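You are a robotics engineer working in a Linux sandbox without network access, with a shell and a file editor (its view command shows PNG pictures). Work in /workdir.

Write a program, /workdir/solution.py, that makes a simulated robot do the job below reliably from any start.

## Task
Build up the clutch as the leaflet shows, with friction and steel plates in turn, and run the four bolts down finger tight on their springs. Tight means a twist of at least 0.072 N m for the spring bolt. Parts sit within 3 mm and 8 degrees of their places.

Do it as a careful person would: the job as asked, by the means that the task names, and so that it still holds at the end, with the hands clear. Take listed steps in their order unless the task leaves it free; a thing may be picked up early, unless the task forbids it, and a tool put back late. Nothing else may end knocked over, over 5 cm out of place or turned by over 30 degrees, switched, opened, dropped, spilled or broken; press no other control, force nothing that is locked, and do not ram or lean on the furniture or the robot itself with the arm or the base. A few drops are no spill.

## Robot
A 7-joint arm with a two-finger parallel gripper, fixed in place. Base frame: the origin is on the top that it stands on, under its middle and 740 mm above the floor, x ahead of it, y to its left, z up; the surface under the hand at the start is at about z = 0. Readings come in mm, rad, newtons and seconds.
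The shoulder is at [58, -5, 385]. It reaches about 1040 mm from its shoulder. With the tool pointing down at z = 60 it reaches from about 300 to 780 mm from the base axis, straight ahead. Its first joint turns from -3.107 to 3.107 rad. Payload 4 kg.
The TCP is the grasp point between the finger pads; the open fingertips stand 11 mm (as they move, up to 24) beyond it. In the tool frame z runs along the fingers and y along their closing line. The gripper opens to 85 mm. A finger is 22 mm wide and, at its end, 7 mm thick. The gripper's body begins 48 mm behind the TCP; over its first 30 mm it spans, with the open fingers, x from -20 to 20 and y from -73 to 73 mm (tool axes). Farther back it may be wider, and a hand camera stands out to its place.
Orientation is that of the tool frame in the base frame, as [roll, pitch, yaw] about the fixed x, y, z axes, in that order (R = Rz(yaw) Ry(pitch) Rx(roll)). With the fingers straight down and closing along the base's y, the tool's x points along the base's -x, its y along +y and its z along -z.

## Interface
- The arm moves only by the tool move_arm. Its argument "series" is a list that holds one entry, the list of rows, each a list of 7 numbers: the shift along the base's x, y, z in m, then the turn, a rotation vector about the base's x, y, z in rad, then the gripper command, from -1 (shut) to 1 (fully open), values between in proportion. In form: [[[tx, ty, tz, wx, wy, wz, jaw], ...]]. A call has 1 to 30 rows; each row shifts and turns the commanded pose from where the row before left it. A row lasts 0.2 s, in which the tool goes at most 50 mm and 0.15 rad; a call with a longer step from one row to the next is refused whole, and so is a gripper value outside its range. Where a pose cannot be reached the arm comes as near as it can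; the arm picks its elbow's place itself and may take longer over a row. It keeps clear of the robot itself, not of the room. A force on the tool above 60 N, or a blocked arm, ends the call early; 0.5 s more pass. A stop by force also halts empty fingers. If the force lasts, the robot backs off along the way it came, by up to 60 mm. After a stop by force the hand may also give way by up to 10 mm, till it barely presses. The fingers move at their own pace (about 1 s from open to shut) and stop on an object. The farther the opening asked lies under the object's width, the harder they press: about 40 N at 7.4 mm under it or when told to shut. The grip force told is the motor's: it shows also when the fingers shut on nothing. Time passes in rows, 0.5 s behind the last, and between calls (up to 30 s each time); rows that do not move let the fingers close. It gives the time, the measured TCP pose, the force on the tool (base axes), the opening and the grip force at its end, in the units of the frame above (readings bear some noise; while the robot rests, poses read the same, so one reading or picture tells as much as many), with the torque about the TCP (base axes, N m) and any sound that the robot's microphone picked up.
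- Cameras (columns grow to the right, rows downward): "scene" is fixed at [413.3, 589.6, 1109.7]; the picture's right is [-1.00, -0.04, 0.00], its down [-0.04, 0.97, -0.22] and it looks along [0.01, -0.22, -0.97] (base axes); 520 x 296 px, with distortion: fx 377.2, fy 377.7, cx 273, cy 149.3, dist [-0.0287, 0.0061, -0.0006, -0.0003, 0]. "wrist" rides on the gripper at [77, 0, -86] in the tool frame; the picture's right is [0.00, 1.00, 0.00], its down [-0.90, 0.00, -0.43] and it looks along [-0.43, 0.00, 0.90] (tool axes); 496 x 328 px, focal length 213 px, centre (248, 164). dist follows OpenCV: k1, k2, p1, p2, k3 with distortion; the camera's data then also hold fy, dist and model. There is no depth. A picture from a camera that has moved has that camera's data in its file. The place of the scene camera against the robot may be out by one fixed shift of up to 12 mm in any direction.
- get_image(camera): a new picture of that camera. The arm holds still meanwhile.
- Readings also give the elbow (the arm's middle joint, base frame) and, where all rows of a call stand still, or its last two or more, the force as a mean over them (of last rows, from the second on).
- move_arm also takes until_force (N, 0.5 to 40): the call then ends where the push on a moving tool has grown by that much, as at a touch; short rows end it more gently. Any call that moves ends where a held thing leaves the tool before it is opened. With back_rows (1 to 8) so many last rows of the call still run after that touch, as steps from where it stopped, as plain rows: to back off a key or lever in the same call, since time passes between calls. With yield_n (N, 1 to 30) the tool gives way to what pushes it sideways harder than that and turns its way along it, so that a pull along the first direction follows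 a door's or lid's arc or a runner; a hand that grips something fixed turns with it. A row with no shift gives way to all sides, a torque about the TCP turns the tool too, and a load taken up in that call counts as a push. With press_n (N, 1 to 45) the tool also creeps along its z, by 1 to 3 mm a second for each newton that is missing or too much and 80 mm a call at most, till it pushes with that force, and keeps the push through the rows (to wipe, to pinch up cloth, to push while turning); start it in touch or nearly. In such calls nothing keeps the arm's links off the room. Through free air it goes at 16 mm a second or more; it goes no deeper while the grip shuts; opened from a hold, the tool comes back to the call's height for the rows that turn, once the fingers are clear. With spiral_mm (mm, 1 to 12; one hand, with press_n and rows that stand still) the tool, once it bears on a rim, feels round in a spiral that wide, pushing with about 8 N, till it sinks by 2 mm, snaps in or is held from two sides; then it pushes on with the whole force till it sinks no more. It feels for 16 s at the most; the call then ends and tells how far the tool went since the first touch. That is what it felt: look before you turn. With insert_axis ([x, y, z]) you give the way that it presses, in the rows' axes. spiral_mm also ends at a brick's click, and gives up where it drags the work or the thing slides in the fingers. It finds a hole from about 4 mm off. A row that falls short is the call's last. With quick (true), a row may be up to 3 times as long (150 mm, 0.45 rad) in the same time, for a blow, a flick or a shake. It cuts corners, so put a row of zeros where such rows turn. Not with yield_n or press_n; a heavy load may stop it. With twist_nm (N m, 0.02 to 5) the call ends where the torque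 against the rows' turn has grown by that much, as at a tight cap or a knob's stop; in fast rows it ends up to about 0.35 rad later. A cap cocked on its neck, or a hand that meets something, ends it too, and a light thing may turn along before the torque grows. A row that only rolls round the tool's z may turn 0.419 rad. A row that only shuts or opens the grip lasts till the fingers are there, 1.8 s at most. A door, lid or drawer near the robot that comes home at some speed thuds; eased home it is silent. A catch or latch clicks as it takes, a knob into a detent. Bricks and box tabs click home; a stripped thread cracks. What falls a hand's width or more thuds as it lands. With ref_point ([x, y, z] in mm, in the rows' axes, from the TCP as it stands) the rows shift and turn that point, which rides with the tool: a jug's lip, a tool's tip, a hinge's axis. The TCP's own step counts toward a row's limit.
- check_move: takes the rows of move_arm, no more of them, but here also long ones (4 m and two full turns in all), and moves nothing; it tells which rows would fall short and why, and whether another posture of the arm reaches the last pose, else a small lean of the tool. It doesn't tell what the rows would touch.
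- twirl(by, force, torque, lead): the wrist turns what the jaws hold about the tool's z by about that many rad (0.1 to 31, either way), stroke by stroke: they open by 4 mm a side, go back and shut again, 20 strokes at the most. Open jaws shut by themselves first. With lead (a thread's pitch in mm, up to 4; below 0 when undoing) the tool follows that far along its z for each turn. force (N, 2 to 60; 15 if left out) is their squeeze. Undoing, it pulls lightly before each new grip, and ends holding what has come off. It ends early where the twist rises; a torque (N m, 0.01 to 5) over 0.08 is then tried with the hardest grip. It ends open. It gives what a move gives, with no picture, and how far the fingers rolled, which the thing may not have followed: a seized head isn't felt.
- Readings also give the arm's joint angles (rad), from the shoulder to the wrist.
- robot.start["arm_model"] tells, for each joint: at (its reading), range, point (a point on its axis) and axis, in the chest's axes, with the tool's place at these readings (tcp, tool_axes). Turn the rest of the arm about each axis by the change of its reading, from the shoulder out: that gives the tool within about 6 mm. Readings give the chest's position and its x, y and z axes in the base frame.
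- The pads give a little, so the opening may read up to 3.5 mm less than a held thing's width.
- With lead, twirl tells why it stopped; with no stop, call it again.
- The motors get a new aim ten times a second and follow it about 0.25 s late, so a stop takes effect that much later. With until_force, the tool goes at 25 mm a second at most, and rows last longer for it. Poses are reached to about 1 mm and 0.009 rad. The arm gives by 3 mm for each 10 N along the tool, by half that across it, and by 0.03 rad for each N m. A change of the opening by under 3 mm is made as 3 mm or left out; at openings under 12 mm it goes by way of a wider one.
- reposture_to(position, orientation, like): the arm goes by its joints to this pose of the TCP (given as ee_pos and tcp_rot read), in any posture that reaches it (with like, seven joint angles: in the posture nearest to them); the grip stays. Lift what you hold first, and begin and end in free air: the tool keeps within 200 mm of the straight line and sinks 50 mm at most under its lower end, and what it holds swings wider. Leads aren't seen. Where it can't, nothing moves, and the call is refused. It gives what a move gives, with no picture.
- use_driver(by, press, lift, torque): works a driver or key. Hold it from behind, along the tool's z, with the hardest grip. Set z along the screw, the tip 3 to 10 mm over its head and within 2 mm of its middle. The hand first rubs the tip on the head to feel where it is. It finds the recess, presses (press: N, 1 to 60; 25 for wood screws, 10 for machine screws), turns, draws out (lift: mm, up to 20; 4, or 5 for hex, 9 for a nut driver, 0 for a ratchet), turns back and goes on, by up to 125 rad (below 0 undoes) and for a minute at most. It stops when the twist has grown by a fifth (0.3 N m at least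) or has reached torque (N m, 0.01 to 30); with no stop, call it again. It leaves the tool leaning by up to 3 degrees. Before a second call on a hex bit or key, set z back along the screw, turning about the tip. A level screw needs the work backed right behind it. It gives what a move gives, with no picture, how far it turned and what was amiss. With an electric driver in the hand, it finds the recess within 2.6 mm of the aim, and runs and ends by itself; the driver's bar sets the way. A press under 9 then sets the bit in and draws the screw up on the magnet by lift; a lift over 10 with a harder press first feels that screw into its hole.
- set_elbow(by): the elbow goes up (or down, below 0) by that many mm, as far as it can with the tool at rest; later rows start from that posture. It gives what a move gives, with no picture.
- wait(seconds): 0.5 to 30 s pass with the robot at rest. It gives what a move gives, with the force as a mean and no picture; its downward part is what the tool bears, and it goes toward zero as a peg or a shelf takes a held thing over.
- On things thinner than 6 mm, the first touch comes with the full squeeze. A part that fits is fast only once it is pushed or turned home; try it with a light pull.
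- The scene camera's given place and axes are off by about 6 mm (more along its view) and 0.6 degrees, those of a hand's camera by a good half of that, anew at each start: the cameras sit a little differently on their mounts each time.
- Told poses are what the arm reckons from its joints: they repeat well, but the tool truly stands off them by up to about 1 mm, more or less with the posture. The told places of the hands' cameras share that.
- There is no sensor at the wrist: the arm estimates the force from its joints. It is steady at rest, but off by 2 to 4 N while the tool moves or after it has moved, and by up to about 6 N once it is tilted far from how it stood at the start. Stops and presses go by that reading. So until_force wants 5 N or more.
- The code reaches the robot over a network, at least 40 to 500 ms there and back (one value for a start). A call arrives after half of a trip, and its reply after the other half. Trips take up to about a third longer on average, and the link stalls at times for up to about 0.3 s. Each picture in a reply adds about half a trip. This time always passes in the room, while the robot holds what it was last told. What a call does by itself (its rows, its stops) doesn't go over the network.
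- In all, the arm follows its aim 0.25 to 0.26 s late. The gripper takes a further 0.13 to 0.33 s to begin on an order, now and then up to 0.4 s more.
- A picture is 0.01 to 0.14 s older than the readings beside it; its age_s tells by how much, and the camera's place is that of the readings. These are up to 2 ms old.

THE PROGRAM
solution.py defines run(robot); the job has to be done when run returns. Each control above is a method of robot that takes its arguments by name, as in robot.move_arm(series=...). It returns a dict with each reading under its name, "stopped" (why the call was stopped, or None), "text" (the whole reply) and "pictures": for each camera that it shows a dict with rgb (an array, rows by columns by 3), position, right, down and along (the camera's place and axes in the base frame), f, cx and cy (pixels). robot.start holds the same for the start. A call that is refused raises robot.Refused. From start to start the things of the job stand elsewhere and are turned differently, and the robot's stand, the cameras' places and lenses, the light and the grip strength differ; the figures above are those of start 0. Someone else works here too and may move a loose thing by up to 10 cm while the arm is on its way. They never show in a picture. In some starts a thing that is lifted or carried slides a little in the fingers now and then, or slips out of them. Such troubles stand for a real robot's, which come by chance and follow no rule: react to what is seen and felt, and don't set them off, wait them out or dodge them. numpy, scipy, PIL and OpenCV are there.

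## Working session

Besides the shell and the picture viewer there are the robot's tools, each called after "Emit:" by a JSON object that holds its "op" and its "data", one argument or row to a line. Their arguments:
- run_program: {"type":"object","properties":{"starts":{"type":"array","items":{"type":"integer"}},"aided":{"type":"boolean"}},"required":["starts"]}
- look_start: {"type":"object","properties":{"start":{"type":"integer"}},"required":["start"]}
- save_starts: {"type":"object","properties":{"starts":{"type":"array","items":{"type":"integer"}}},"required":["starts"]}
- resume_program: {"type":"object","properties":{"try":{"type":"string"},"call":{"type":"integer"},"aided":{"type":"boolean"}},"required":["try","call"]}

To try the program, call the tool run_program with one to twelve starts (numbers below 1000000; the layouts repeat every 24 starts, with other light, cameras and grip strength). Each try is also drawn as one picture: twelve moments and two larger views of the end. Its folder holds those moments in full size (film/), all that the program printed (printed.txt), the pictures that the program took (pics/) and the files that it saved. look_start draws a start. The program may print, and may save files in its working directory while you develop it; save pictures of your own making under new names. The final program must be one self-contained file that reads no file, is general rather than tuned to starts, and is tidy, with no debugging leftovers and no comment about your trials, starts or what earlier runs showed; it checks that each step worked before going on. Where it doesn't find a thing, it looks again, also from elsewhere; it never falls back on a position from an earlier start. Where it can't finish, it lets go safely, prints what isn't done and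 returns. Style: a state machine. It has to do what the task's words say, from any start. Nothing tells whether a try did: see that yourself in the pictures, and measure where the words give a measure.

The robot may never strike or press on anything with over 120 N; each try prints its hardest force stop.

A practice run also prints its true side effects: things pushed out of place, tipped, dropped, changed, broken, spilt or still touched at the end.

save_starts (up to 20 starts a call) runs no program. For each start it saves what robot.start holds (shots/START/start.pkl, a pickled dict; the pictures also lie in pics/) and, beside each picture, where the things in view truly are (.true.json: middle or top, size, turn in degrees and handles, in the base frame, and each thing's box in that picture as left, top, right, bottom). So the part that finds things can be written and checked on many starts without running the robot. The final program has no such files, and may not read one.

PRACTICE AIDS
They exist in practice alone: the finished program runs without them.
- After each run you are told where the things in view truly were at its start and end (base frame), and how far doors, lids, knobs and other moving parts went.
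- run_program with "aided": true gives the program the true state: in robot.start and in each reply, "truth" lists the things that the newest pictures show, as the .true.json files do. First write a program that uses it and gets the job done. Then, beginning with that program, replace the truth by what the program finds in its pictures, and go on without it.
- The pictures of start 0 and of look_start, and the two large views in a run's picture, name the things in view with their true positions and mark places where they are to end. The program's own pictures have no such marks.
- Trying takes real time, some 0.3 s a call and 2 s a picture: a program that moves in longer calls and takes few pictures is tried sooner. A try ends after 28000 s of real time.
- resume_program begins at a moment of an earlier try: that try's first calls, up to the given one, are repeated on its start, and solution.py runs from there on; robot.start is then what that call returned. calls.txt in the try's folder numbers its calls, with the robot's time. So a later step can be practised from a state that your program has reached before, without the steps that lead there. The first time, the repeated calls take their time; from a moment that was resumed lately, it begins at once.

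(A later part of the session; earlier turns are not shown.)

View /workdir/v/a.png

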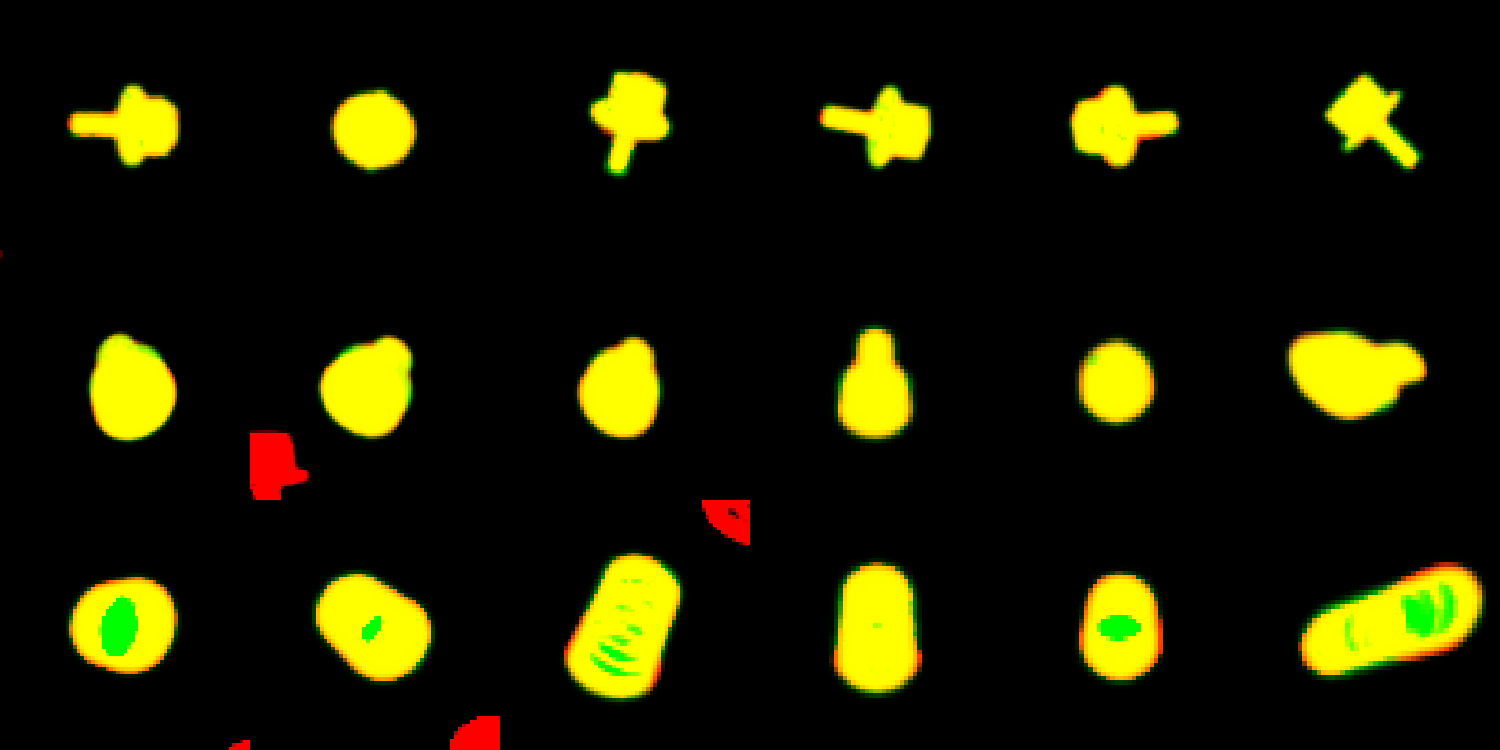

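```bash
cd /workdir && ls && wc -l src/*.py && cat src/a_base.py
```

```text
build.py
dev1.py
devbase.py
e1.py
e2.py
e3.py
e4.py
exp.py
g1.pkl
g2.pkl
geo.py
known.py
lib.py
pics
runs
shots
solution.py
src
start0
t1.py
t2.py
t3.py
t4.py
t5.py
t6.py
t7.py
t8.py
util.py
v
  166 src/a_base.py
  270 src/b_arm.py
  342 src/c_vision.py
  141 src/d_shapes.py
   59 src/f_eyes.py
  978 total
"""Builds up the clutch: seven plates, pressure plate, bearing, pin, springs and bolts.

The hand camera is calibrated on the clutch basket, every part is found by fitting its known
shape to pictures, and a state machine takes each part through find, pick, fit and check.
Lengths are in mm and angles in rad, in the robot's base frame unless said otherwise.
"""
import itertools
from dataclasses import dataclass, field

import cv2
import numpy as np
from scipy import ndimage, optimize
from scipy.spatial.transform import Rotation

PI = np.pi
UP = np.array([0.0, 0.0, 1.0])


class Trouble(Exception):
    """A step did not work; the state machine recovers and tries again."""


class NoWay(Trouble):
    """The arm cannot get there; nothing has moved."""


class Dropped(Trouble):
    """The held part has left the fingers."""


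# ---------------------------------------------------------------------------------------------
# Geometry
# ---------------------------------------------------------------------------------------------

def vec(*values):
    return np.array(values, float)


def unit(v):
    return v / (np.linalg.norm(v, axis=-1, keepdims=True) + 1e-12)


def wrap(angle, period=2 * PI):
    return (angle + period / 2) % period - period / 2


def heading(angle):
    return np.stack([np.cos(angle), np.sin(angle), np.zeros_like(angle, float)], -1)


def bearing_of(v):
    return np.arctan2(v[..., 1], v[..., 0])


def flat_distance(a, b):
    return np.linalg.norm((np.asarray(a)[..., :2] - np.asarray(b)[..., :2]), axis=-1)


def rot(rotvec):
    return Rotation.from_rotvec(rotvec).as_matrix()


def rotvec_of(matrix):
    return Rotation.from_matrix(matrix).as_rotvec()


def rot_z(angle):
    c, s = np.cos(angle), np.sin(angle)
    return np.array([[c, -s, 0], [s, c, 0], [0, 0, 1.0]])


def rot_y(angle):
    c, s = np.cos(angle), np.sin(angle)
    return np.array([[c, 0, s], [0, 1.0, 0], [-s, 0, c]])


def swing(a, b):
    """The shortest rotation that takes direction a to direction b."""
    axis = np.cross(a, b)
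    if np.linalg.norm(axis) < 1e-9:
        return np.eye(3) if a @ b > 0 else rot(PI * unit(np.cross(a, [0.6, 0.8, 0.1])))
    return rot(unit(axis) * np.arctan2(np.linalg.norm(axis), a @ b))


def tool_down(yaw):
    """Fingers straight down, with the hand camera looking toward the bearing yaw."""
    return rot_z(yaw) @ np.diag([-1.0, 1.0, -1.0])


@dataclass
class Pose:
    p: np.ndarray
    R: np.ndarray = field(default_factory=lambda: np.eye(3))

    def __call__(self, points):
        return np.asarray(points, float) @ self.R.T + self.p

    def __matmul__(self, other):
        return Pose(self(other.p), self.R @ other.R)

    def local(self, points):
        return (np.asarray(points, float) - self.p) @ self.R

    def shifted(self, by):
        return Pose(self.p + by, self.R)

    def turned(self, angle):
        """Turned about its own z."""
        return Pose(self.p, self.R @ rot_z(angle))

    @property
    def inverse(self):
        return Pose(-self.R.T @ self.p, self.R.T)

    @property
    def axis(self):
        return self.R[:, 2]

    @property
    def tilt(self):
        return float(np.arccos(np.clip(self.R[2, 2], -1, 1)))

    @property
    def yaw(self):
        return float(np.arctan2(self.R[1, 0] - self.R[0, 1], self.R[0, 0] + self.R[1, 1]))


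def level(x, y, z=0.0, yaw=0.0):
    return Pose(vec(x, y, z), rot_z(yaw))


@dataclass
class Box:
    pose: Pose
    half: tuple

    def distance(self, points):
        d = np.abs(self.pose.local(points)) - self.half
        return np.linalg.norm(np.maximum(d, 0), axis=-1) + np.minimum(d.max(-1), 0)


@dataclass
class Tube:
    """A cylinder about its pose's z, from low to high, hollow if it has a bore."""
    pose: Pose
    radius: float
    low: float
    high: float
    bore: float = -1e3

    def distance(self, points):
        q = self.pose.local(points)
        r = np.hypot(q[..., 0], q[..., 1])
        a = np.maximum(r - self.radius, self.bore - r)
        b = np.maximum(q[..., 2] - self.high, self.low - q[..., 2])
        return np.hypot(np.maximum(a, 0), np.maximum(b, 0)) + np.minimum(np.maximum(a, b), 0)


def clearance(solids, points, radii=0.0, table=True):
    """The least gap between balls and the solids, taken over the points' last axis."""
    gap = points[..., 2] if table else np.full(points.shape[:-1], 1e3)
    for solid in solids:
        gap = np.minimum(gap, solid.distance(points))
    return (gap - radii).min(-1)
```

```bash
cd /workdir && cat src/b_arm.py
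```

```text
# ---------------------------------------------------------------------------------------------
# The arm and its hand
# ---------------------------------------------------------------------------------------------

SHOULDER = vec(60, 0, 385)
UPPER_ARM, FOREARM, WRIST = 420.8, 314.3, 309.5
JOINT_LOW = vec(-2.9, -2.1, -2.9, 0.28, -2.75, -1.88, -2.8)
JOINT_HIGH = vec(2.9, 2.1, 2.9, 2.42, 2.75, 1.88, 2.8)
STEP_MM, STEP_RAD = 1.0, np.radians(0.5)          # the arm takes its orders in these steps
STAND = [Box(level(15, 47, 82), (108, 176, 22)), Tube(level(15, 0), 112, 0, 70),
         Tube(level(60, 0), 50, 0, 300), Tube(level(-55, 172), 28, 0, 1200)]
BODY_BALLS = np.array(
    [(0, 0, -72, 33), (0, 0, -105, 42), (0, 0, -140, 44), (0, 0, -180, 44), (0, 0, -225, 46),
     (0, 0, -270, 48), (0, 0, -310, 54), (79, 0, -102, 23), (52, 0, -122, 18),
     (-42, 0, -95, 20), (-42, 0, -120, 20), (52, -28, -152, 28), (52, 28, -152, 28)], float)


def finger_reach(opening):
    """How far the fingertips stand beyond the TCP."""
    return float(np.interp(opening, [12, 25, 42, 64, 85], [24.2, 23.9, 22.1, 17.8, 11.0]))


def finger_points(opening):
    """Points on the skin of both fingers, in the tool frame."""
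    tip = finger_reach(opening)
    points = []
    for back in (0, 1.5, 4, 7, 10, 14, 18, 22, 26, 30, 34, 38):
        thick = np.interp(back, [0, 9, 12, 38], [7, 7, 10.5, 14])
        wide = 11 if back > 2 else 10 if back else 8.5
        points += [(x, side * (opening / 2 + y), tip - back) for x in np.linspace(-wide, wide, 7)
                   for y in (0, thick / 2, thick) for side in (-1, 1)]
    return np.array(points)


def hand_balls(opening):
    """Balls (x, y, z, radius) that cover the hand behind the finger pads."""
    root, half = finger_reach(opening) - 38, opening / 2
    links = [(x, side * y, z, 10) for x in (-8, 8) for side in (-1, 1) for y, z in
             ((half + 9, root - 4), (half + 21, root - 2), (half / 2 + 12, root - 22),
              (half / 2 + 34, root - 18), (half / 2 + 43, -50), (half / 3 + 30, -62))]
    return np.vstack([links, BODY_BALLS])


def posture(pose, swivel=0.0):
    """Both sets of joint angles that reach a pose with the elbow swung aside by swivel."""
    line = pose.p - WRIST * pose.axis - SHOULDER
    span = np.linalg.norm(line)
    if not 200 < span < UPPER_ARM + FOREARM - 1:
        return []
    along = line / span
    above = unit(UP - along * along[2])
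    side = vec(along[1], -along[0], 0) / np.hypot(along[0], along[1])
    foot = (span ** 2 + UPPER_ARM ** 2 - FOREARM ** 2) / (2 * span)
    elbow = foot * along + np.sqrt(UPPER_ARM ** 2 - foot ** 2) * (
        np.cos(swivel) * above + np.sin(swivel) * side)
    q1, q2 = np.arctan2(elbow[1], elbow[0]), np.arccos(elbow[2] / UPPER_ARM)
    frame = rot_z(q1) @ rot_y(q2)
    fore = (line - elbow) @ frame / FOREARM
    q3, q4 = -np.arctan2(fore[1], fore[0]), np.arccos(np.clip(fore[2], -1, 1))
    m = (frame @ rot_z(-q3) @ rot_y(q4)).T @ pose.R
    q5, q6 = -np.arctan2(m[1, 2], m[0, 2]), np.arccos(np.clip(m[2, 2], -1, 1))
    q7 = PI - np.arctan2(m[2, 1], -m[2, 0])
    return [wrap(vec(q1, q2, q3, q4, q5, q6, q7)),
            wrap(vec(q1, q2, q3, q4, q5 + PI, -q6, q7 + PI))]


def postures(pose):
    """Usable joint angles for a pose, each with a cost for how awkward it is, best first."""
    found = []
    for swivel in (0.0, -0.35, 0.35, -0.7, 0.7):
        for q in posture(pose, swivel):
            room = np.minimum(q - JOINT_LOW, JOINT_HIGH - q)
            if room.min() > 0:
                cost = (abs(swivel) + 0.1 * abs(q[4]) + 2 * max(0, 0.25 - abs(q[5]))
                        + 1.5 * np.maximum(0, vec(0.2, 0.2, 0.2, 0.12, 0.6, 0.2, 0.6) - room).sum())
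                found.append((cost, q))
    return sorted(found, key=lambda item: item[0])


class Arm:
    """Moves the hand, keeps the latest readings and plans paths round known solids."""

    def __init__(self, robot):
        self.robot = robot
        self.reading = robot.start
        self.jaw = min(1.0, self.opening / 42.5 - 1)
        self.load = None                     # balls that cover the held part, in the tool frame
        self.solids = lambda: STAND
        model = robot.start["arm_model"]
        chest = Pose(vec(*robot.start["chest position"]), np.array(robot.start["chest axes"]).T)
        self.rest = vec(*model["at"])
        self.pivots = chest(model["point"])
        self.axes = unit(np.array(model["axis"]) @ chest.R.T)
        self.rest_pose = self.pose

    @property
    def pose(self):
        return Pose(vec(*self.reading["ee_pos"]),
                    Rotation.from_euler("xyz", self.reading["tcp_rot"]).as_matrix())

    @property
    def joints(self):
        return vec(*self.reading["joint angles"])

    @property
    def opening(self):
        return float(self.reading["grip_width"])

    @property
    def force(self):
        return vec(*self.reading["contact_force"])

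    @property
    def stopped(self):
        return self.reading["stopped"] or ""

    def call(self, control, **arguments):
        try:
            self.reading = getattr(self.robot, control)(**arguments)
        except self.robot.Refused as refusal:
            raise Trouble(f"{control} was refused: {refusal}") from refusal
        if self.load is not None and "held thing left" in self.stopped:
            self.load = None
            raise Dropped("the part slipped out of the fingers")
        return self.reading

    # -- planning

    def forward(self, joints):
        """TCP places, tool axes, elbows and wrists for rows of joint angles."""
        R, t, marks = np.eye(3), np.zeros(3), []
        for k, (pivot, axis) in enumerate(zip(self.pivots, self.axes)):
            marks.append(R @ pivot + t)
            R = R @ rot(np.outer(joints[:, k] - self.rest[k], axis))
            t = marks[-1] - R @ pivot
        return R @ self.rest_pose.p + t, R @ self.rest_pose.R, marks[3], marks[5]

    def refine(self, q, pose):
        """Moves joint angles of the ideal arm onto the real one's for the same pose."""
        for _ in range(4):
            p, R, _, _ = self.forward(np.vstack([q, q + 1e-4 * np.eye(7)]))
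            miss = np.hstack([p - pose.p, 300 * rotvec_of(R @ pose.R.T)])
            slope = (miss[1:] - miss[0]).T / 1e-4
            q = q - slope.T @ np.linalg.solve(slope @ slope.T + 100 * np.eye(6), miss[0])
        return q

    def link_gap(self, joints, solids):
        _, _, elbow, wrist = self.forward(np.atleast_2d(joints))
        share = np.linspace(0, 1, 8)[:, None, None]
        balls = np.concatenate([elbow + share[:6] * (SHOULDER - elbow),
                                elbow + share * (wrist - elbow)])
        return clearance(solids, balls.reshape(-1, 3), 52.0)

    def path_gap(self, start, end, solids):
        """The least gap to the solids on the straight way between two sets of joint angles."""
        path = np.linspace(start, end, 3 + int(np.abs(end - start).max() / 0.04))[1:]
        p, R, _, _ = self.forward(path)
        tip, half = finger_reach(self.opening), self.opening / 2
        balls = [hand_balls(self.opening),
                 [(0, side * (half + 4), tip - back, 13) for side in (-1, 1) for back in (7, 25)]]
        balls = np.vstack(balls + ([] if self.load is None else [self.load]))
        points = p[:, None] + np.einsum("nij,kj->nki", R, balls[:, :3])
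        return min(clearance(solids, points, balls[:, 3]).min(), self.link_gap(path, solids))

    def choose(self, pose, solids, near):
        """The cost and joint angles of the best posture for a pose, or None."""
        ranked = sorted(((cost + 0.12 * np.abs(q - near).max(), q) for cost, q in postures(pose)),
                        key=lambda item: item[0])
        return next(((cost, q) for cost, q in ranked if self.link_gap(q, solids) > 12), None)

    def raised(self, pose, height, solids, near):
        """A pose and its joint angles above the given one, drawn in or out to be in reach."""
        outward = unit((pose.p - SHOULDER) * [1, 1, 0])
        for shift in (0, -50, 50, -100, 100, -180):
            via = pose.shifted(UP * max(0, height - pose.p[2]) + shift * outward)
            options = [q for _, q in postures(via) if self.link_gap(q, solids) > 12]
            if options:
                q = min(options, key=lambda q: np.abs(q - near).sum())
                return via, self.refine(q, via)
        return None

    def routes(self, pose, goal, solids):
        """Lists of (pose, joint angles) that lead to a pose, the more direct ones first."""
        end = (pose, goal)
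        yield [end]
        for height in (190, 260, 340, 420):
            first = self.raised(self.pose, height, solids, self.joints)
            last = self.raised(pose, height, solids, goal)
            if first and last:
                middle = (first[1] + last[1]) / 2
                p, R, _, _ = self.forward(middle[None])
                between = self.raised(Pose(p[0], R[0]), height, solids, middle)
                yield from ([last, end], [first, end], [first, last, end])
                if between:
                    yield [first, between, last, end]

    # -- moving

    def travel(self, pose):
        """Goes to a pose in free air by the joints, clear of all that is known."""
        solids = self.solids()
        best = self.choose(pose, solids, self.joints)
        if best is None:
            raise NoWay("a pose is out of reach")
        goal = self.refine(best[1], pose)
        needed = min(22.0, *(self.path_gap(q, q, solids) - 4 for q in (self.joints, goal)))
        for route in self.routes(pose, goal, solids):
            marks = [self.joints] + [q for _, q in route]
            if all(self.path_gap(a, b, solids) > needed for a, b in zip(marks, marks[1:])):
                for a, b in zip(marks, marks[1:]):
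                    self.follow(a, b, pose if b is goal else None)
                return
        raise NoWay("no clear way to a pose")

    def follow(self, start, end, pose):
        """Runs the joints from start to end, in pieces that keep the tool near a straight line."""
        p, R, _, _ = self.forward(np.linspace(start, end, 9))
        chord = np.linspace(p[0], p[-1], 9)
        if (np.linalg.norm(p - chord, axis=1).max() > 150
                or p[:, 2].min() < min(p[0, 2], p[-1, 2]) - 35):
            self.follow(start, (start + end) / 2, None)
            self.follow((start + end) / 2, end, pose)
            return
        pose = pose or Pose(p[-1], R[-1])
        self.call("reposture_to", position=pose.p.tolist(), like=end.tolist(),
                  orientation=Rotation.from_matrix(pose.R).as_euler("xyz").tolist())
        if self.stopped or np.linalg.norm(self.pose.p - pose.p) > 15:
            raise Trouble(f"the arm did not arrive: {self.stopped}")

    def rows_to(self, pose, pace):
        """Rows of whole steps along the straight line to a pose, pace mm each at most."""
        shift, turn = pose.p - self.pose.p, rotvec_of(pose.R @ self.pose.R.T)
        count = int(np.ceil(max(1, np.linalg.norm(shift) / pace, np.linalg.norm(turn) / 0.13)))
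        steps = np.r_[[STEP_MM] * 3, [STEP_RAD] * 3]
        marks = np.round(np.outer(np.arange(count + 1) / count, np.r_[shift, turn]) / steps) * steps
        return [[*(row[:3] / 1000), *row[3:], self.jaw] for row in np.diff(marks, axis=0)]

    def line(self, pose, pace=35.0, touch=None):
        """Goes straight to a pose. With touch it stops at that force and tells if it did."""
        rows = self.rows_to(pose, pace)
        extra = {} if touch is None else {"until_force": touch}
        for k in range(0, len(rows), 30):
            self.call("move_arm", series=[rows[k:k + 30]], **extra)
            if self.stopped:
                if touch is None:
                    raise Trouble(f"a move was stopped: {self.stopped}")
                return True
        if np.linalg.norm(self.pose.p - pose.p) > 8:
            raise Trouble("a move fell short")
        return False

    def settle(self, pose, pace=35.0):
        """Goes straight to a pose and trims the last step off the error."""
        for _ in range(3):
            rows = self.rows_to(pose, pace)
            self.call("move_arm", series=[rows + [[0, 0, 0, 0, 0, 0, self.jaw]]])
            if self.stopped:
                raise Trouble(f"a move was stopped: {self.stopped}")
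            if (np.abs(self.pose.p - pose.p).max() < 0.7 * STEP_MM
                    and np.abs(rotvec_of(pose.R @ self.pose.R.T)).max() < 0.8 * STEP_RAD):
                return

    def lift(self, height, pace=35.0):
        self.line(self.pose.shifted(UP * height), pace)

    def set_jaws(self, opening):
        self.jaw = float(np.clip(opening / 42.5 - 1, -1, 1))
        self.call("move_arm", series=[[[0, 0, 0, 0, 0, 0, self.jaw]]])
```

```bash
cd /workdir && cat src/c_vision.py
```

```text
# ---------------------------------------------------------------------------------------------
# Pictures and the fitting of outlines
# ---------------------------------------------------------------------------------------------

NO_SHIFT = Pose(np.zeros(3))
CAMERA_ON_TOOL = Pose(vec(77, 0, -86), np.array([[0, -0.902, -0.432], [1, 0, 0], [0, -0.432, 0.902]]))


def ramp(values, low, high):
    return np.clip((values - low) / (high - low), 0, 1).astype(np.float32)


def sample(image, uv):
    """Bilinear samples of an image; zero outside it."""
    flat = np.clip(uv.reshape(-1, 2), -1e4, 1e4).astype(np.float32)
    count = len(flat)
    flat = np.resize(flat, (count // 512 + 1, 512, 2))
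    values = cv2.remap(image, flat, None, cv2.INTER_LINEAR)
    return values.reshape(-1, *image.shape[2:])[:count].reshape(uv.shape[:-1] + image.shape[2:])


class Picture:
    """A picture with its camera. Those of the hand camera know the tool's pose and opening."""

    def __init__(self, data, mount=NO_SHIFT, tool=None, opening=None, mat=None):
        self.rgb = np.asarray(data["rgb"], np.float32)
        u, _, vt = np.linalg.svd(np.stack([data["right"], data["down"], data["along"]], 1))
        self.told = Pose(vec(*data["position"]), u @ vt)
        self.camera = self.told @ mount
        self.focal = vec(data["f"], data.get("fy", data["f"]))
        self.centre = vec(data["cx"], data["cy"])
        self.dist = vec(*data["dist"]) if data.get("dist") is not None else np.zeros(5)
        self.tool, self.opening = tool, opening
        self.smooth = cv2.GaussianBlur(self.rgb, (0, 0), 0.6)
        self.free = np.ones(self.rgb.shape[:2], np.float32)
        self.free[:2], self.free[-2:], self.free[:, :2], self.free[:, -2:] = 0, 0, 0, 0
        if tool is not None:
            self.mask_hand()
        self.set_mat(vec(100, 100, 100) if mat is None else mat)

    def set_mat(self, mat):
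        """Colours are judged as log ratios to the colour of the bench mat."""
        tone = np.log((self.smooth + 6) / (mat + 6)).astype(np.float32)
        self.red = tone[..., 0] - tone[..., 1]
        self.yellow = tone[..., 1] - tone[..., 2]
        self.warm = tone[..., 0] - tone[..., 2]
        self.bright = tone[..., 1]

    def mask_hand(self):
        fingers, links = finger_points(self.opening), hand_balls(self.opening)[:-len(BODY_BALLS)]
        links = (links[:, None, :3] + 10 * np.vstack([np.eye(3), -np.eye(3)])).reshape(-1, 3)
        hand = np.zeros(self.free.shape, np.uint8)
        for points, side in itertools.product((fingers, links), (-1, 1)):
            self.fill(hand, self.tool(points[side * points[:, 1] >= 0]))
        self.fill(hand, self.tool(list(itertools.product((-20, 20), (-40, 40), (-48, -60)))))
        self.free[cv2.dilate(hand, np.ones((3, 3))) > 0] = 0

    def fill(self, mask, points, value=1):
        """Paints the convex hull of some points into a mask."""
        uv = self.project(points)
        uv = np.round(16 * uv[np.abs(uv).max(1) < 5e3]).astype(np.int32)
        if len(uv) > 2:
            cv2.fillConvexPoly(mask, cv2.convexHull(uv), value, shift=4)

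    def project(self, points):
        q = self.camera.local(points)
        xy = q[..., :2] / np.maximum(q[..., 2:], 1e-3)
        if self.dist.any():
            k1, k2, p1, p2, k3 = self.dist
            x, y = xy[..., 0], xy[..., 1]
            r2 = np.minimum(x * x + y * y, 2.5)
            gain = 1 + r2 * (k1 + r2 * (k2 + r2 * k3))
            xy = np.stack([x * gain + 2 * p1 * x * y + p2 * (r2 + 2 * x * x),
                           y * gain + p1 * (r2 + 2 * y * y) + 2 * p2 * x * y], -1)
        return self.centre + self.focal * xy

    def at(self, image, points):
        return sample(image, self.project(points))

    def sees(self, points, solids=()):
        """Which points are in the picture and hidden by neither the hand nor the solids."""
        points = np.asarray(points, float)
        seen = self.at(self.free, points) > 0.99
        if solids:
            steps = np.r_[1.5:30:2.0, 30:130:5.0][:, None]
            way = points[..., None, :] + steps * unit(self.camera.p - points)[..., None, :]
            seen &= clearance(solids, way, table=False) > -0.3
        return seen

    def find_edges(self, points, tangents, reach):
        """For points of an outline: picture normals, the offsets of the nearest edges, validity."""
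        uv = self.project(points)
        along = unit(self.project(points + 0.1 * tangents) - uv)
        normal = np.stack([-along[:, 1], along[:, 0]], 1)
        offsets = np.arange(-reach - 0.5, reach + 0.51, 0.25)
        profile = sample(self.smooth, uv[:, None] + offsets[:, None] * normal[:, None])
        slope = np.linalg.norm(profile[:, 4:] - profile[:, :-4], axis=-1)
        offsets = offsets[2:-2]
        best = (slope * np.exp(-0.5 * (offsets / reach) ** 2)).argmax(1)
        peak = slope[np.arange(len(best)), best]
        near = np.abs(offsets - offsets[best][:, None]) <= 1
        weight = np.maximum(slope - 0.6 * peak[:, None], 0) * near
        offset = (weight * offsets).sum(1) / (weight.sum(1) + 1e-9)
        return normal, offset, (best > 0) & (best < len(offsets) - 1) & (peak > 6)

    def edge_strength(self, points, tangents):
        """How plainly an edge runs through each point along its tangent, from 0 to 1."""
        uv = self.project(points)
        along = 0.7 * unit(self.project(points + 0.1 * tangents) - uv)
        across = np.stack([-along[..., 1], along[..., 0]], -1)
        slopes = [np.linalg.norm(sample(self.smooth, uv + d) - sample(self.smooth, uv - d), axis=-1)
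                  for d in (across, along)]
        slope = np.maximum(slopes[0] - slopes[1], 0)
        return slope / (slope + 15) * (sample(self.free, uv) > 0.99)


class Grid:
    """A level square of cells onto which pictures are laid."""

    def __init__(self, centre, half, cell, height):
        self.cell = cell
        ticks = np.arange(-int(half / cell), int(half / cell) + 1) * cell
        x, y = np.meshgrid(centre[0] + ticks, centre[1] + ticks)
        self.points = np.stack([x, y, np.full_like(x, height)], -1)

    def mosaic(self, pictures, feature):
        """A feature of the pictures on the grid, nearer cameras counting more, and where seen."""
        total, weight = 0.0, 0.0
        for picture in pictures:
            uv = picture.project(self.points)
            span = np.linalg.norm(self.points - picture.camera.p, axis=-1)
            share = (sample(picture.free, uv) > 0.99) * (300 / span) ** 10
            total, weight = total + share * sample(feature(picture), uv), weight + share
        return (total / (weight + 1e-12)).astype(np.float32), weight > 0

    def matches(self, image, template, radius, yaws, count, apart):
        """The best places of a template as (score, level pose).

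        The template maps x and y to a list of (region, weight); the score is the weighted sum of
        the image's means over the regions.
        """
        ticks = np.arange(-int(radius / self.cell), int(radius / self.cell) + 1) * self.cell
        x, y = np.meshgrid(ticks, ticks)
        best, turn = np.full(image.shape, -9.0), np.zeros(image.shape)
        for yaw in yaws:
            c, s = np.cos(yaw), np.sin(yaw)
            kernel = sum(weight * region / region.sum()
                         for region, weight in template(c * x + s * y, c * y - s * x))
            score = cv2.filter2D(image, -1, kernel.astype(np.float32),
                                 borderType=cv2.BORDER_CONSTANT)
            turn[score > best] = yaw
            best = np.maximum(best, score)
        found = []
        for _ in range(count):
            k = np.unravel_index(best.argmax(), best.shape)
            found.append((float(best[k]), level(*self.points[k], turn[k])))
            best[flat_distance(self.points, self.points[k]) < apart] = -9
        return found


@dataclass
class Outline:
    """Edge points of a shape. Where the wall under an edge faces the camera, its foot counts."""
    points: np.ndarray
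    tangents: np.ndarray
    walls: np.ndarray                        # outward normals times the wall's height

    def __add__(self, other):
        return Outline(np.vstack([self.points, other.points]),
                       np.vstack([self.tangents, other.tangents]),
                       np.vstack([self.walls, other.walls]))

    def moved(self, pose):
        return Outline(pose(self.points), self.tangents @ pose.R.T, self.walls @ pose.R.T)

    def repeated(self, count):
        copies = [self.moved(level(0, 0, 0, 2 * PI * k / count)) for k in range(count)]
        return sum(copies[1:], copies[0])

    def seen_from(self, pose, eye):
        """The points and tangents in the base frame, and how far each can be trusted."""
        sight = unit(pose.local(eye) - self.points)
        facing = (self.walls * sight).sum(1)
        points = self.points - np.outer((facing > 0) * np.linalg.norm(self.walls, axis=1), UP)
        return pose(points), self.tangents @ pose.R.T, np.where(facing > 0.3, 0.4, 1.0)


def arc(radius, z, count, start=0.0, end=2 * PI, wall=0.0, centre=(0, 0)):
    """Edge points on a circle; wall is the height under it, below zero for a bore."""
    angles = start + (end - start) * (np.arange(count) + 0.5) / count
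    return Outline(radius * heading(angles) + [*centre, z], heading(angles + PI / 2),
                   wall * heading(angles))


def stroke(start, end, count, wall=0.0):
    """Edge points on a level line whose wall is on its right."""
    start, end = vec(*start), vec(*end)
    along = np.tile(unit(end - start), (count, 1))
    points = start + np.outer((np.arange(count) + 0.5) / count, end - start)
    return Outline(points, along, wall * np.cross(along, UP))


def rectangle(half_x, half_y, z, count, wall=0.0):
    sides = (stroke((half_x, -half_y, z), (half_x, half_y, z), count, wall)
             + stroke((half_x, half_y, z), (-half_x, half_y, z), count, wall))
    return sides.repeated(2)


def scan_outline(pictures, outline, poses, hiders=lambda pose: ()):
    """How well the pictures' edges bear out an outline at each of some poses near each other."""
    scores = np.zeros(len(poses))
    for picture in pictures:
        points, tangents, trust = outline.seen_from(poses[0], picture.camera.p)
        seen = picture.sees(points, hiders(poses[0]))
        points, tangents = poses[0].local(points[seen]), tangents[seen] @ poses[0].R
        p, R = np.array([pose.p for pose in poses]), np.array([pose.R.T for pose in poses])
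        scores += picture.edge_strength(points @ R + p[:, None], tangents @ R) @ trust[seen]
    return scores / (len(pictures) * len(outline.points))


def slide_outline(pictures, outline, pose, span, step, hiders=lambda pose: ()):
    """The level shift of a pose, by span at most, at which an outline fits the pictures best."""
    ticks = np.arange(-int(span / step), int(span / step) + 1) * step
    poses = [pose] + [pose.shifted((x, y, 0)) for x in ticks for y in ticks]
    return poses[scan_outline(pictures, outline, poses, hiders).argmax()]


def fit_outline(pictures, outline, pose, spread, reaches, hiders=lambda pose: (), mount=None):
    """Moves an outline onto the edges in the pictures; returns its pose and the share that fits.

    spread tells how far the pose may be off: three shifts and three turns, in base axes.
    With a mount, the hand camera's error is fitted too, and returned as a third value.
    """
    first, share = pose, 0.0
    prior = 1 / np.r_[spread, [] if mount is None else [5, 5, 8, 0.012, 0.012, 0.012]]
    for reach in reaches:
        rows, misses, weights, looked = [], [], [], 0
        for picture in pictures:
            points, tangents, trust = outline.seen_from(pose, picture.camera.p)
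            seen = picture.sees(points, hiders(pose))
            if seen.sum() < 3:
                continue
            looked += seen.sum()
            normal, offset, valid = picture.find_edges(points[seen], tangents[seen], reach)
            points, normal = points[seen][valid], normal[valid] * picture.focal
            q = picture.camera.local(points)
            pull = np.c_[normal, -(normal * q[:, :2]).sum(1) / q[:, 2]] / q[:, 2:]
            push = pull @ picture.camera.R.T
            columns = [push, np.cross(points - pose.p, push)]
            rows.append(np.hstack(columns + ([] if mount is None else [-pull, -np.cross(q, pull)])))
            misses.append(offset[valid])
            weights.append(trust[seen][valid])
        if not looked:
            break
        rows, misses, weights = np.vstack(rows), np.concatenate(misses), np.concatenate(weights)
        drift = np.r_[pose.p - first.p, rotvec_of(pose.R @ first.R.T)]
        if mount is not None:
            drift = np.r_[drift, mount.p, rotvec_of(mount.R)]
        step = np.zeros(len(prior))
        for scale in (0.6 * reach, 0.4 * reach, 0.25 * reach, 0.25 * reach):
            w = weights / (1 + ((misses - rows @ step) / scale) ** 2) ** 2
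            step = np.linalg.solve((rows.T * w) @ rows + np.diag(prior ** 2),
                                   (rows.T * w) @ misses - prior ** 2 * drift)
        pose = Pose(pose.p + step[:3], rot(step[3:6]) @ pose.R)
        share = float((np.abs(misses - rows @ step) < 0.7).sum() / looked)
        if mount is not None:
            mount = mount @ Pose(step[6:9], rot(step[9:]))
            for picture in pictures:
                picture.camera = picture.told @ mount
    return (pose, share) if mount is None else (pose, share, mount)


def drum(radius, low, high, sides=16):
    """The corner points of a convex piece of a turned part."""
    ring = radius * heading(np.arange(sides) * 2 * PI / sides)
    return np.vstack([ring + low * UP, ring + high * UP])


class Patch:
    """The piece of a picture round a small part, with how much each pixel is of its colour."""
    FINE = 3

    def __init__(self, picture, place, size, colour, hiders=()):
        self.picture = picture
        depth = max(picture.camera.local(place)[2], 50.0)
        half = int(size * picture.focal[0] / depth * 1.25) + 3
        self.corner = np.round(picture.project(place)) - half
        u, v = np.meshgrid(*[np.arange(2 * half + 1)] * 2)
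        uv = np.stack([u, v], -1) + self.corner
        self.share = sample(colour(picture), uv)
        self.weight = sample(picture.free, uv)
        if hiders:
            rays = np.dstack([(uv[::3, ::3] - picture.centre) / picture.focal, 1 + 0 * u[::3, ::3]])
            seen = picture.sees(picture.camera((depth - 6) * rays), hiders)
            self.weight *= cv2.resize(seen.astype(np.float32), u.shape)

    def draw(self, pieces, pose):
        fine = np.zeros(np.multiply(self.share.shape, self.FINE), np.uint8)
        for piece in pieces:
            uv = (self.picture.project(pose(piece)) - self.corner + 0.5) * self.FINE - 0.5
            hull = cv2.convexHull(np.round(16 * np.clip(uv, -2e3, 2e3)).astype(np.int32))
            cv2.fillConvexPoly(fine, hull, 255, shift=4)
        image = cv2.resize(fine, self.share.shape, interpolation=cv2.INTER_AREA)
        return cv2.GaussianBlur(image.astype(np.float32) / 255, (0, 0), 0.8)

    def misses(self, pieces, pose):
        return ((self.share - self.draw(pieces, pose)) * self.weight).ravel()

    def overlap(self, pieces, pose):
        """How well the shape and the colour cover each other, from 0 to 1."""
        drawn = self.draw(pieces, pose)
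        near = self.weight * (cv2.dilate(drawn, np.ones((7, 7))) > 0.3)
        return float((np.minimum(drawn, self.share) * near).sum()
                     / ((np.maximum(drawn, self.share) * near).sum() + 0.15 * drawn.sum() + 1e-6)
                     * 1.15)


def fit_silhouette(patches, pieces, pose, spread, rounds=8):
    """Moves a shape onto its colour in the patches; returns its pose and the mean overlap."""
    first, prior = pose, 1 / np.asarray(spread, float)
    steps = [(k, 0.5 if k < 3 else 0.05) for k in range(6) if spread[k] > 1e-2]

    def moved(by):
        return Pose(pose.p + by[:3], rot(by[3:]) @ pose.R)

    def misses(at):
        return np.concatenate([patch.misses(pieces, at) for patch in patches])

    for _ in range(rounds):
        now = misses(pose)
        rows = np.zeros((len(now), 6))
        for k, size in steps:
            nudge = size * np.eye(6)[k]
            rows[:, k] = (misses(moved(-nudge)) - misses(moved(nudge))) / (2 * size)
        drift = np.r_[pose.p - first.p, rotvec_of(pose.R @ first.R.T)]
        step = np.linalg.solve(rows.T @ rows + np.diag(prior ** 2), rows.T @ now - prior ** 2 * drift)
        pose = moved(1.3 * step)
        if np.abs(step[:3]).max() < 0.03 and np.abs(step[3:]).max() < 0.004:
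            break
    return pose, float(np.mean([patch.overlap(pieces, pose) for patch in patches]))
```

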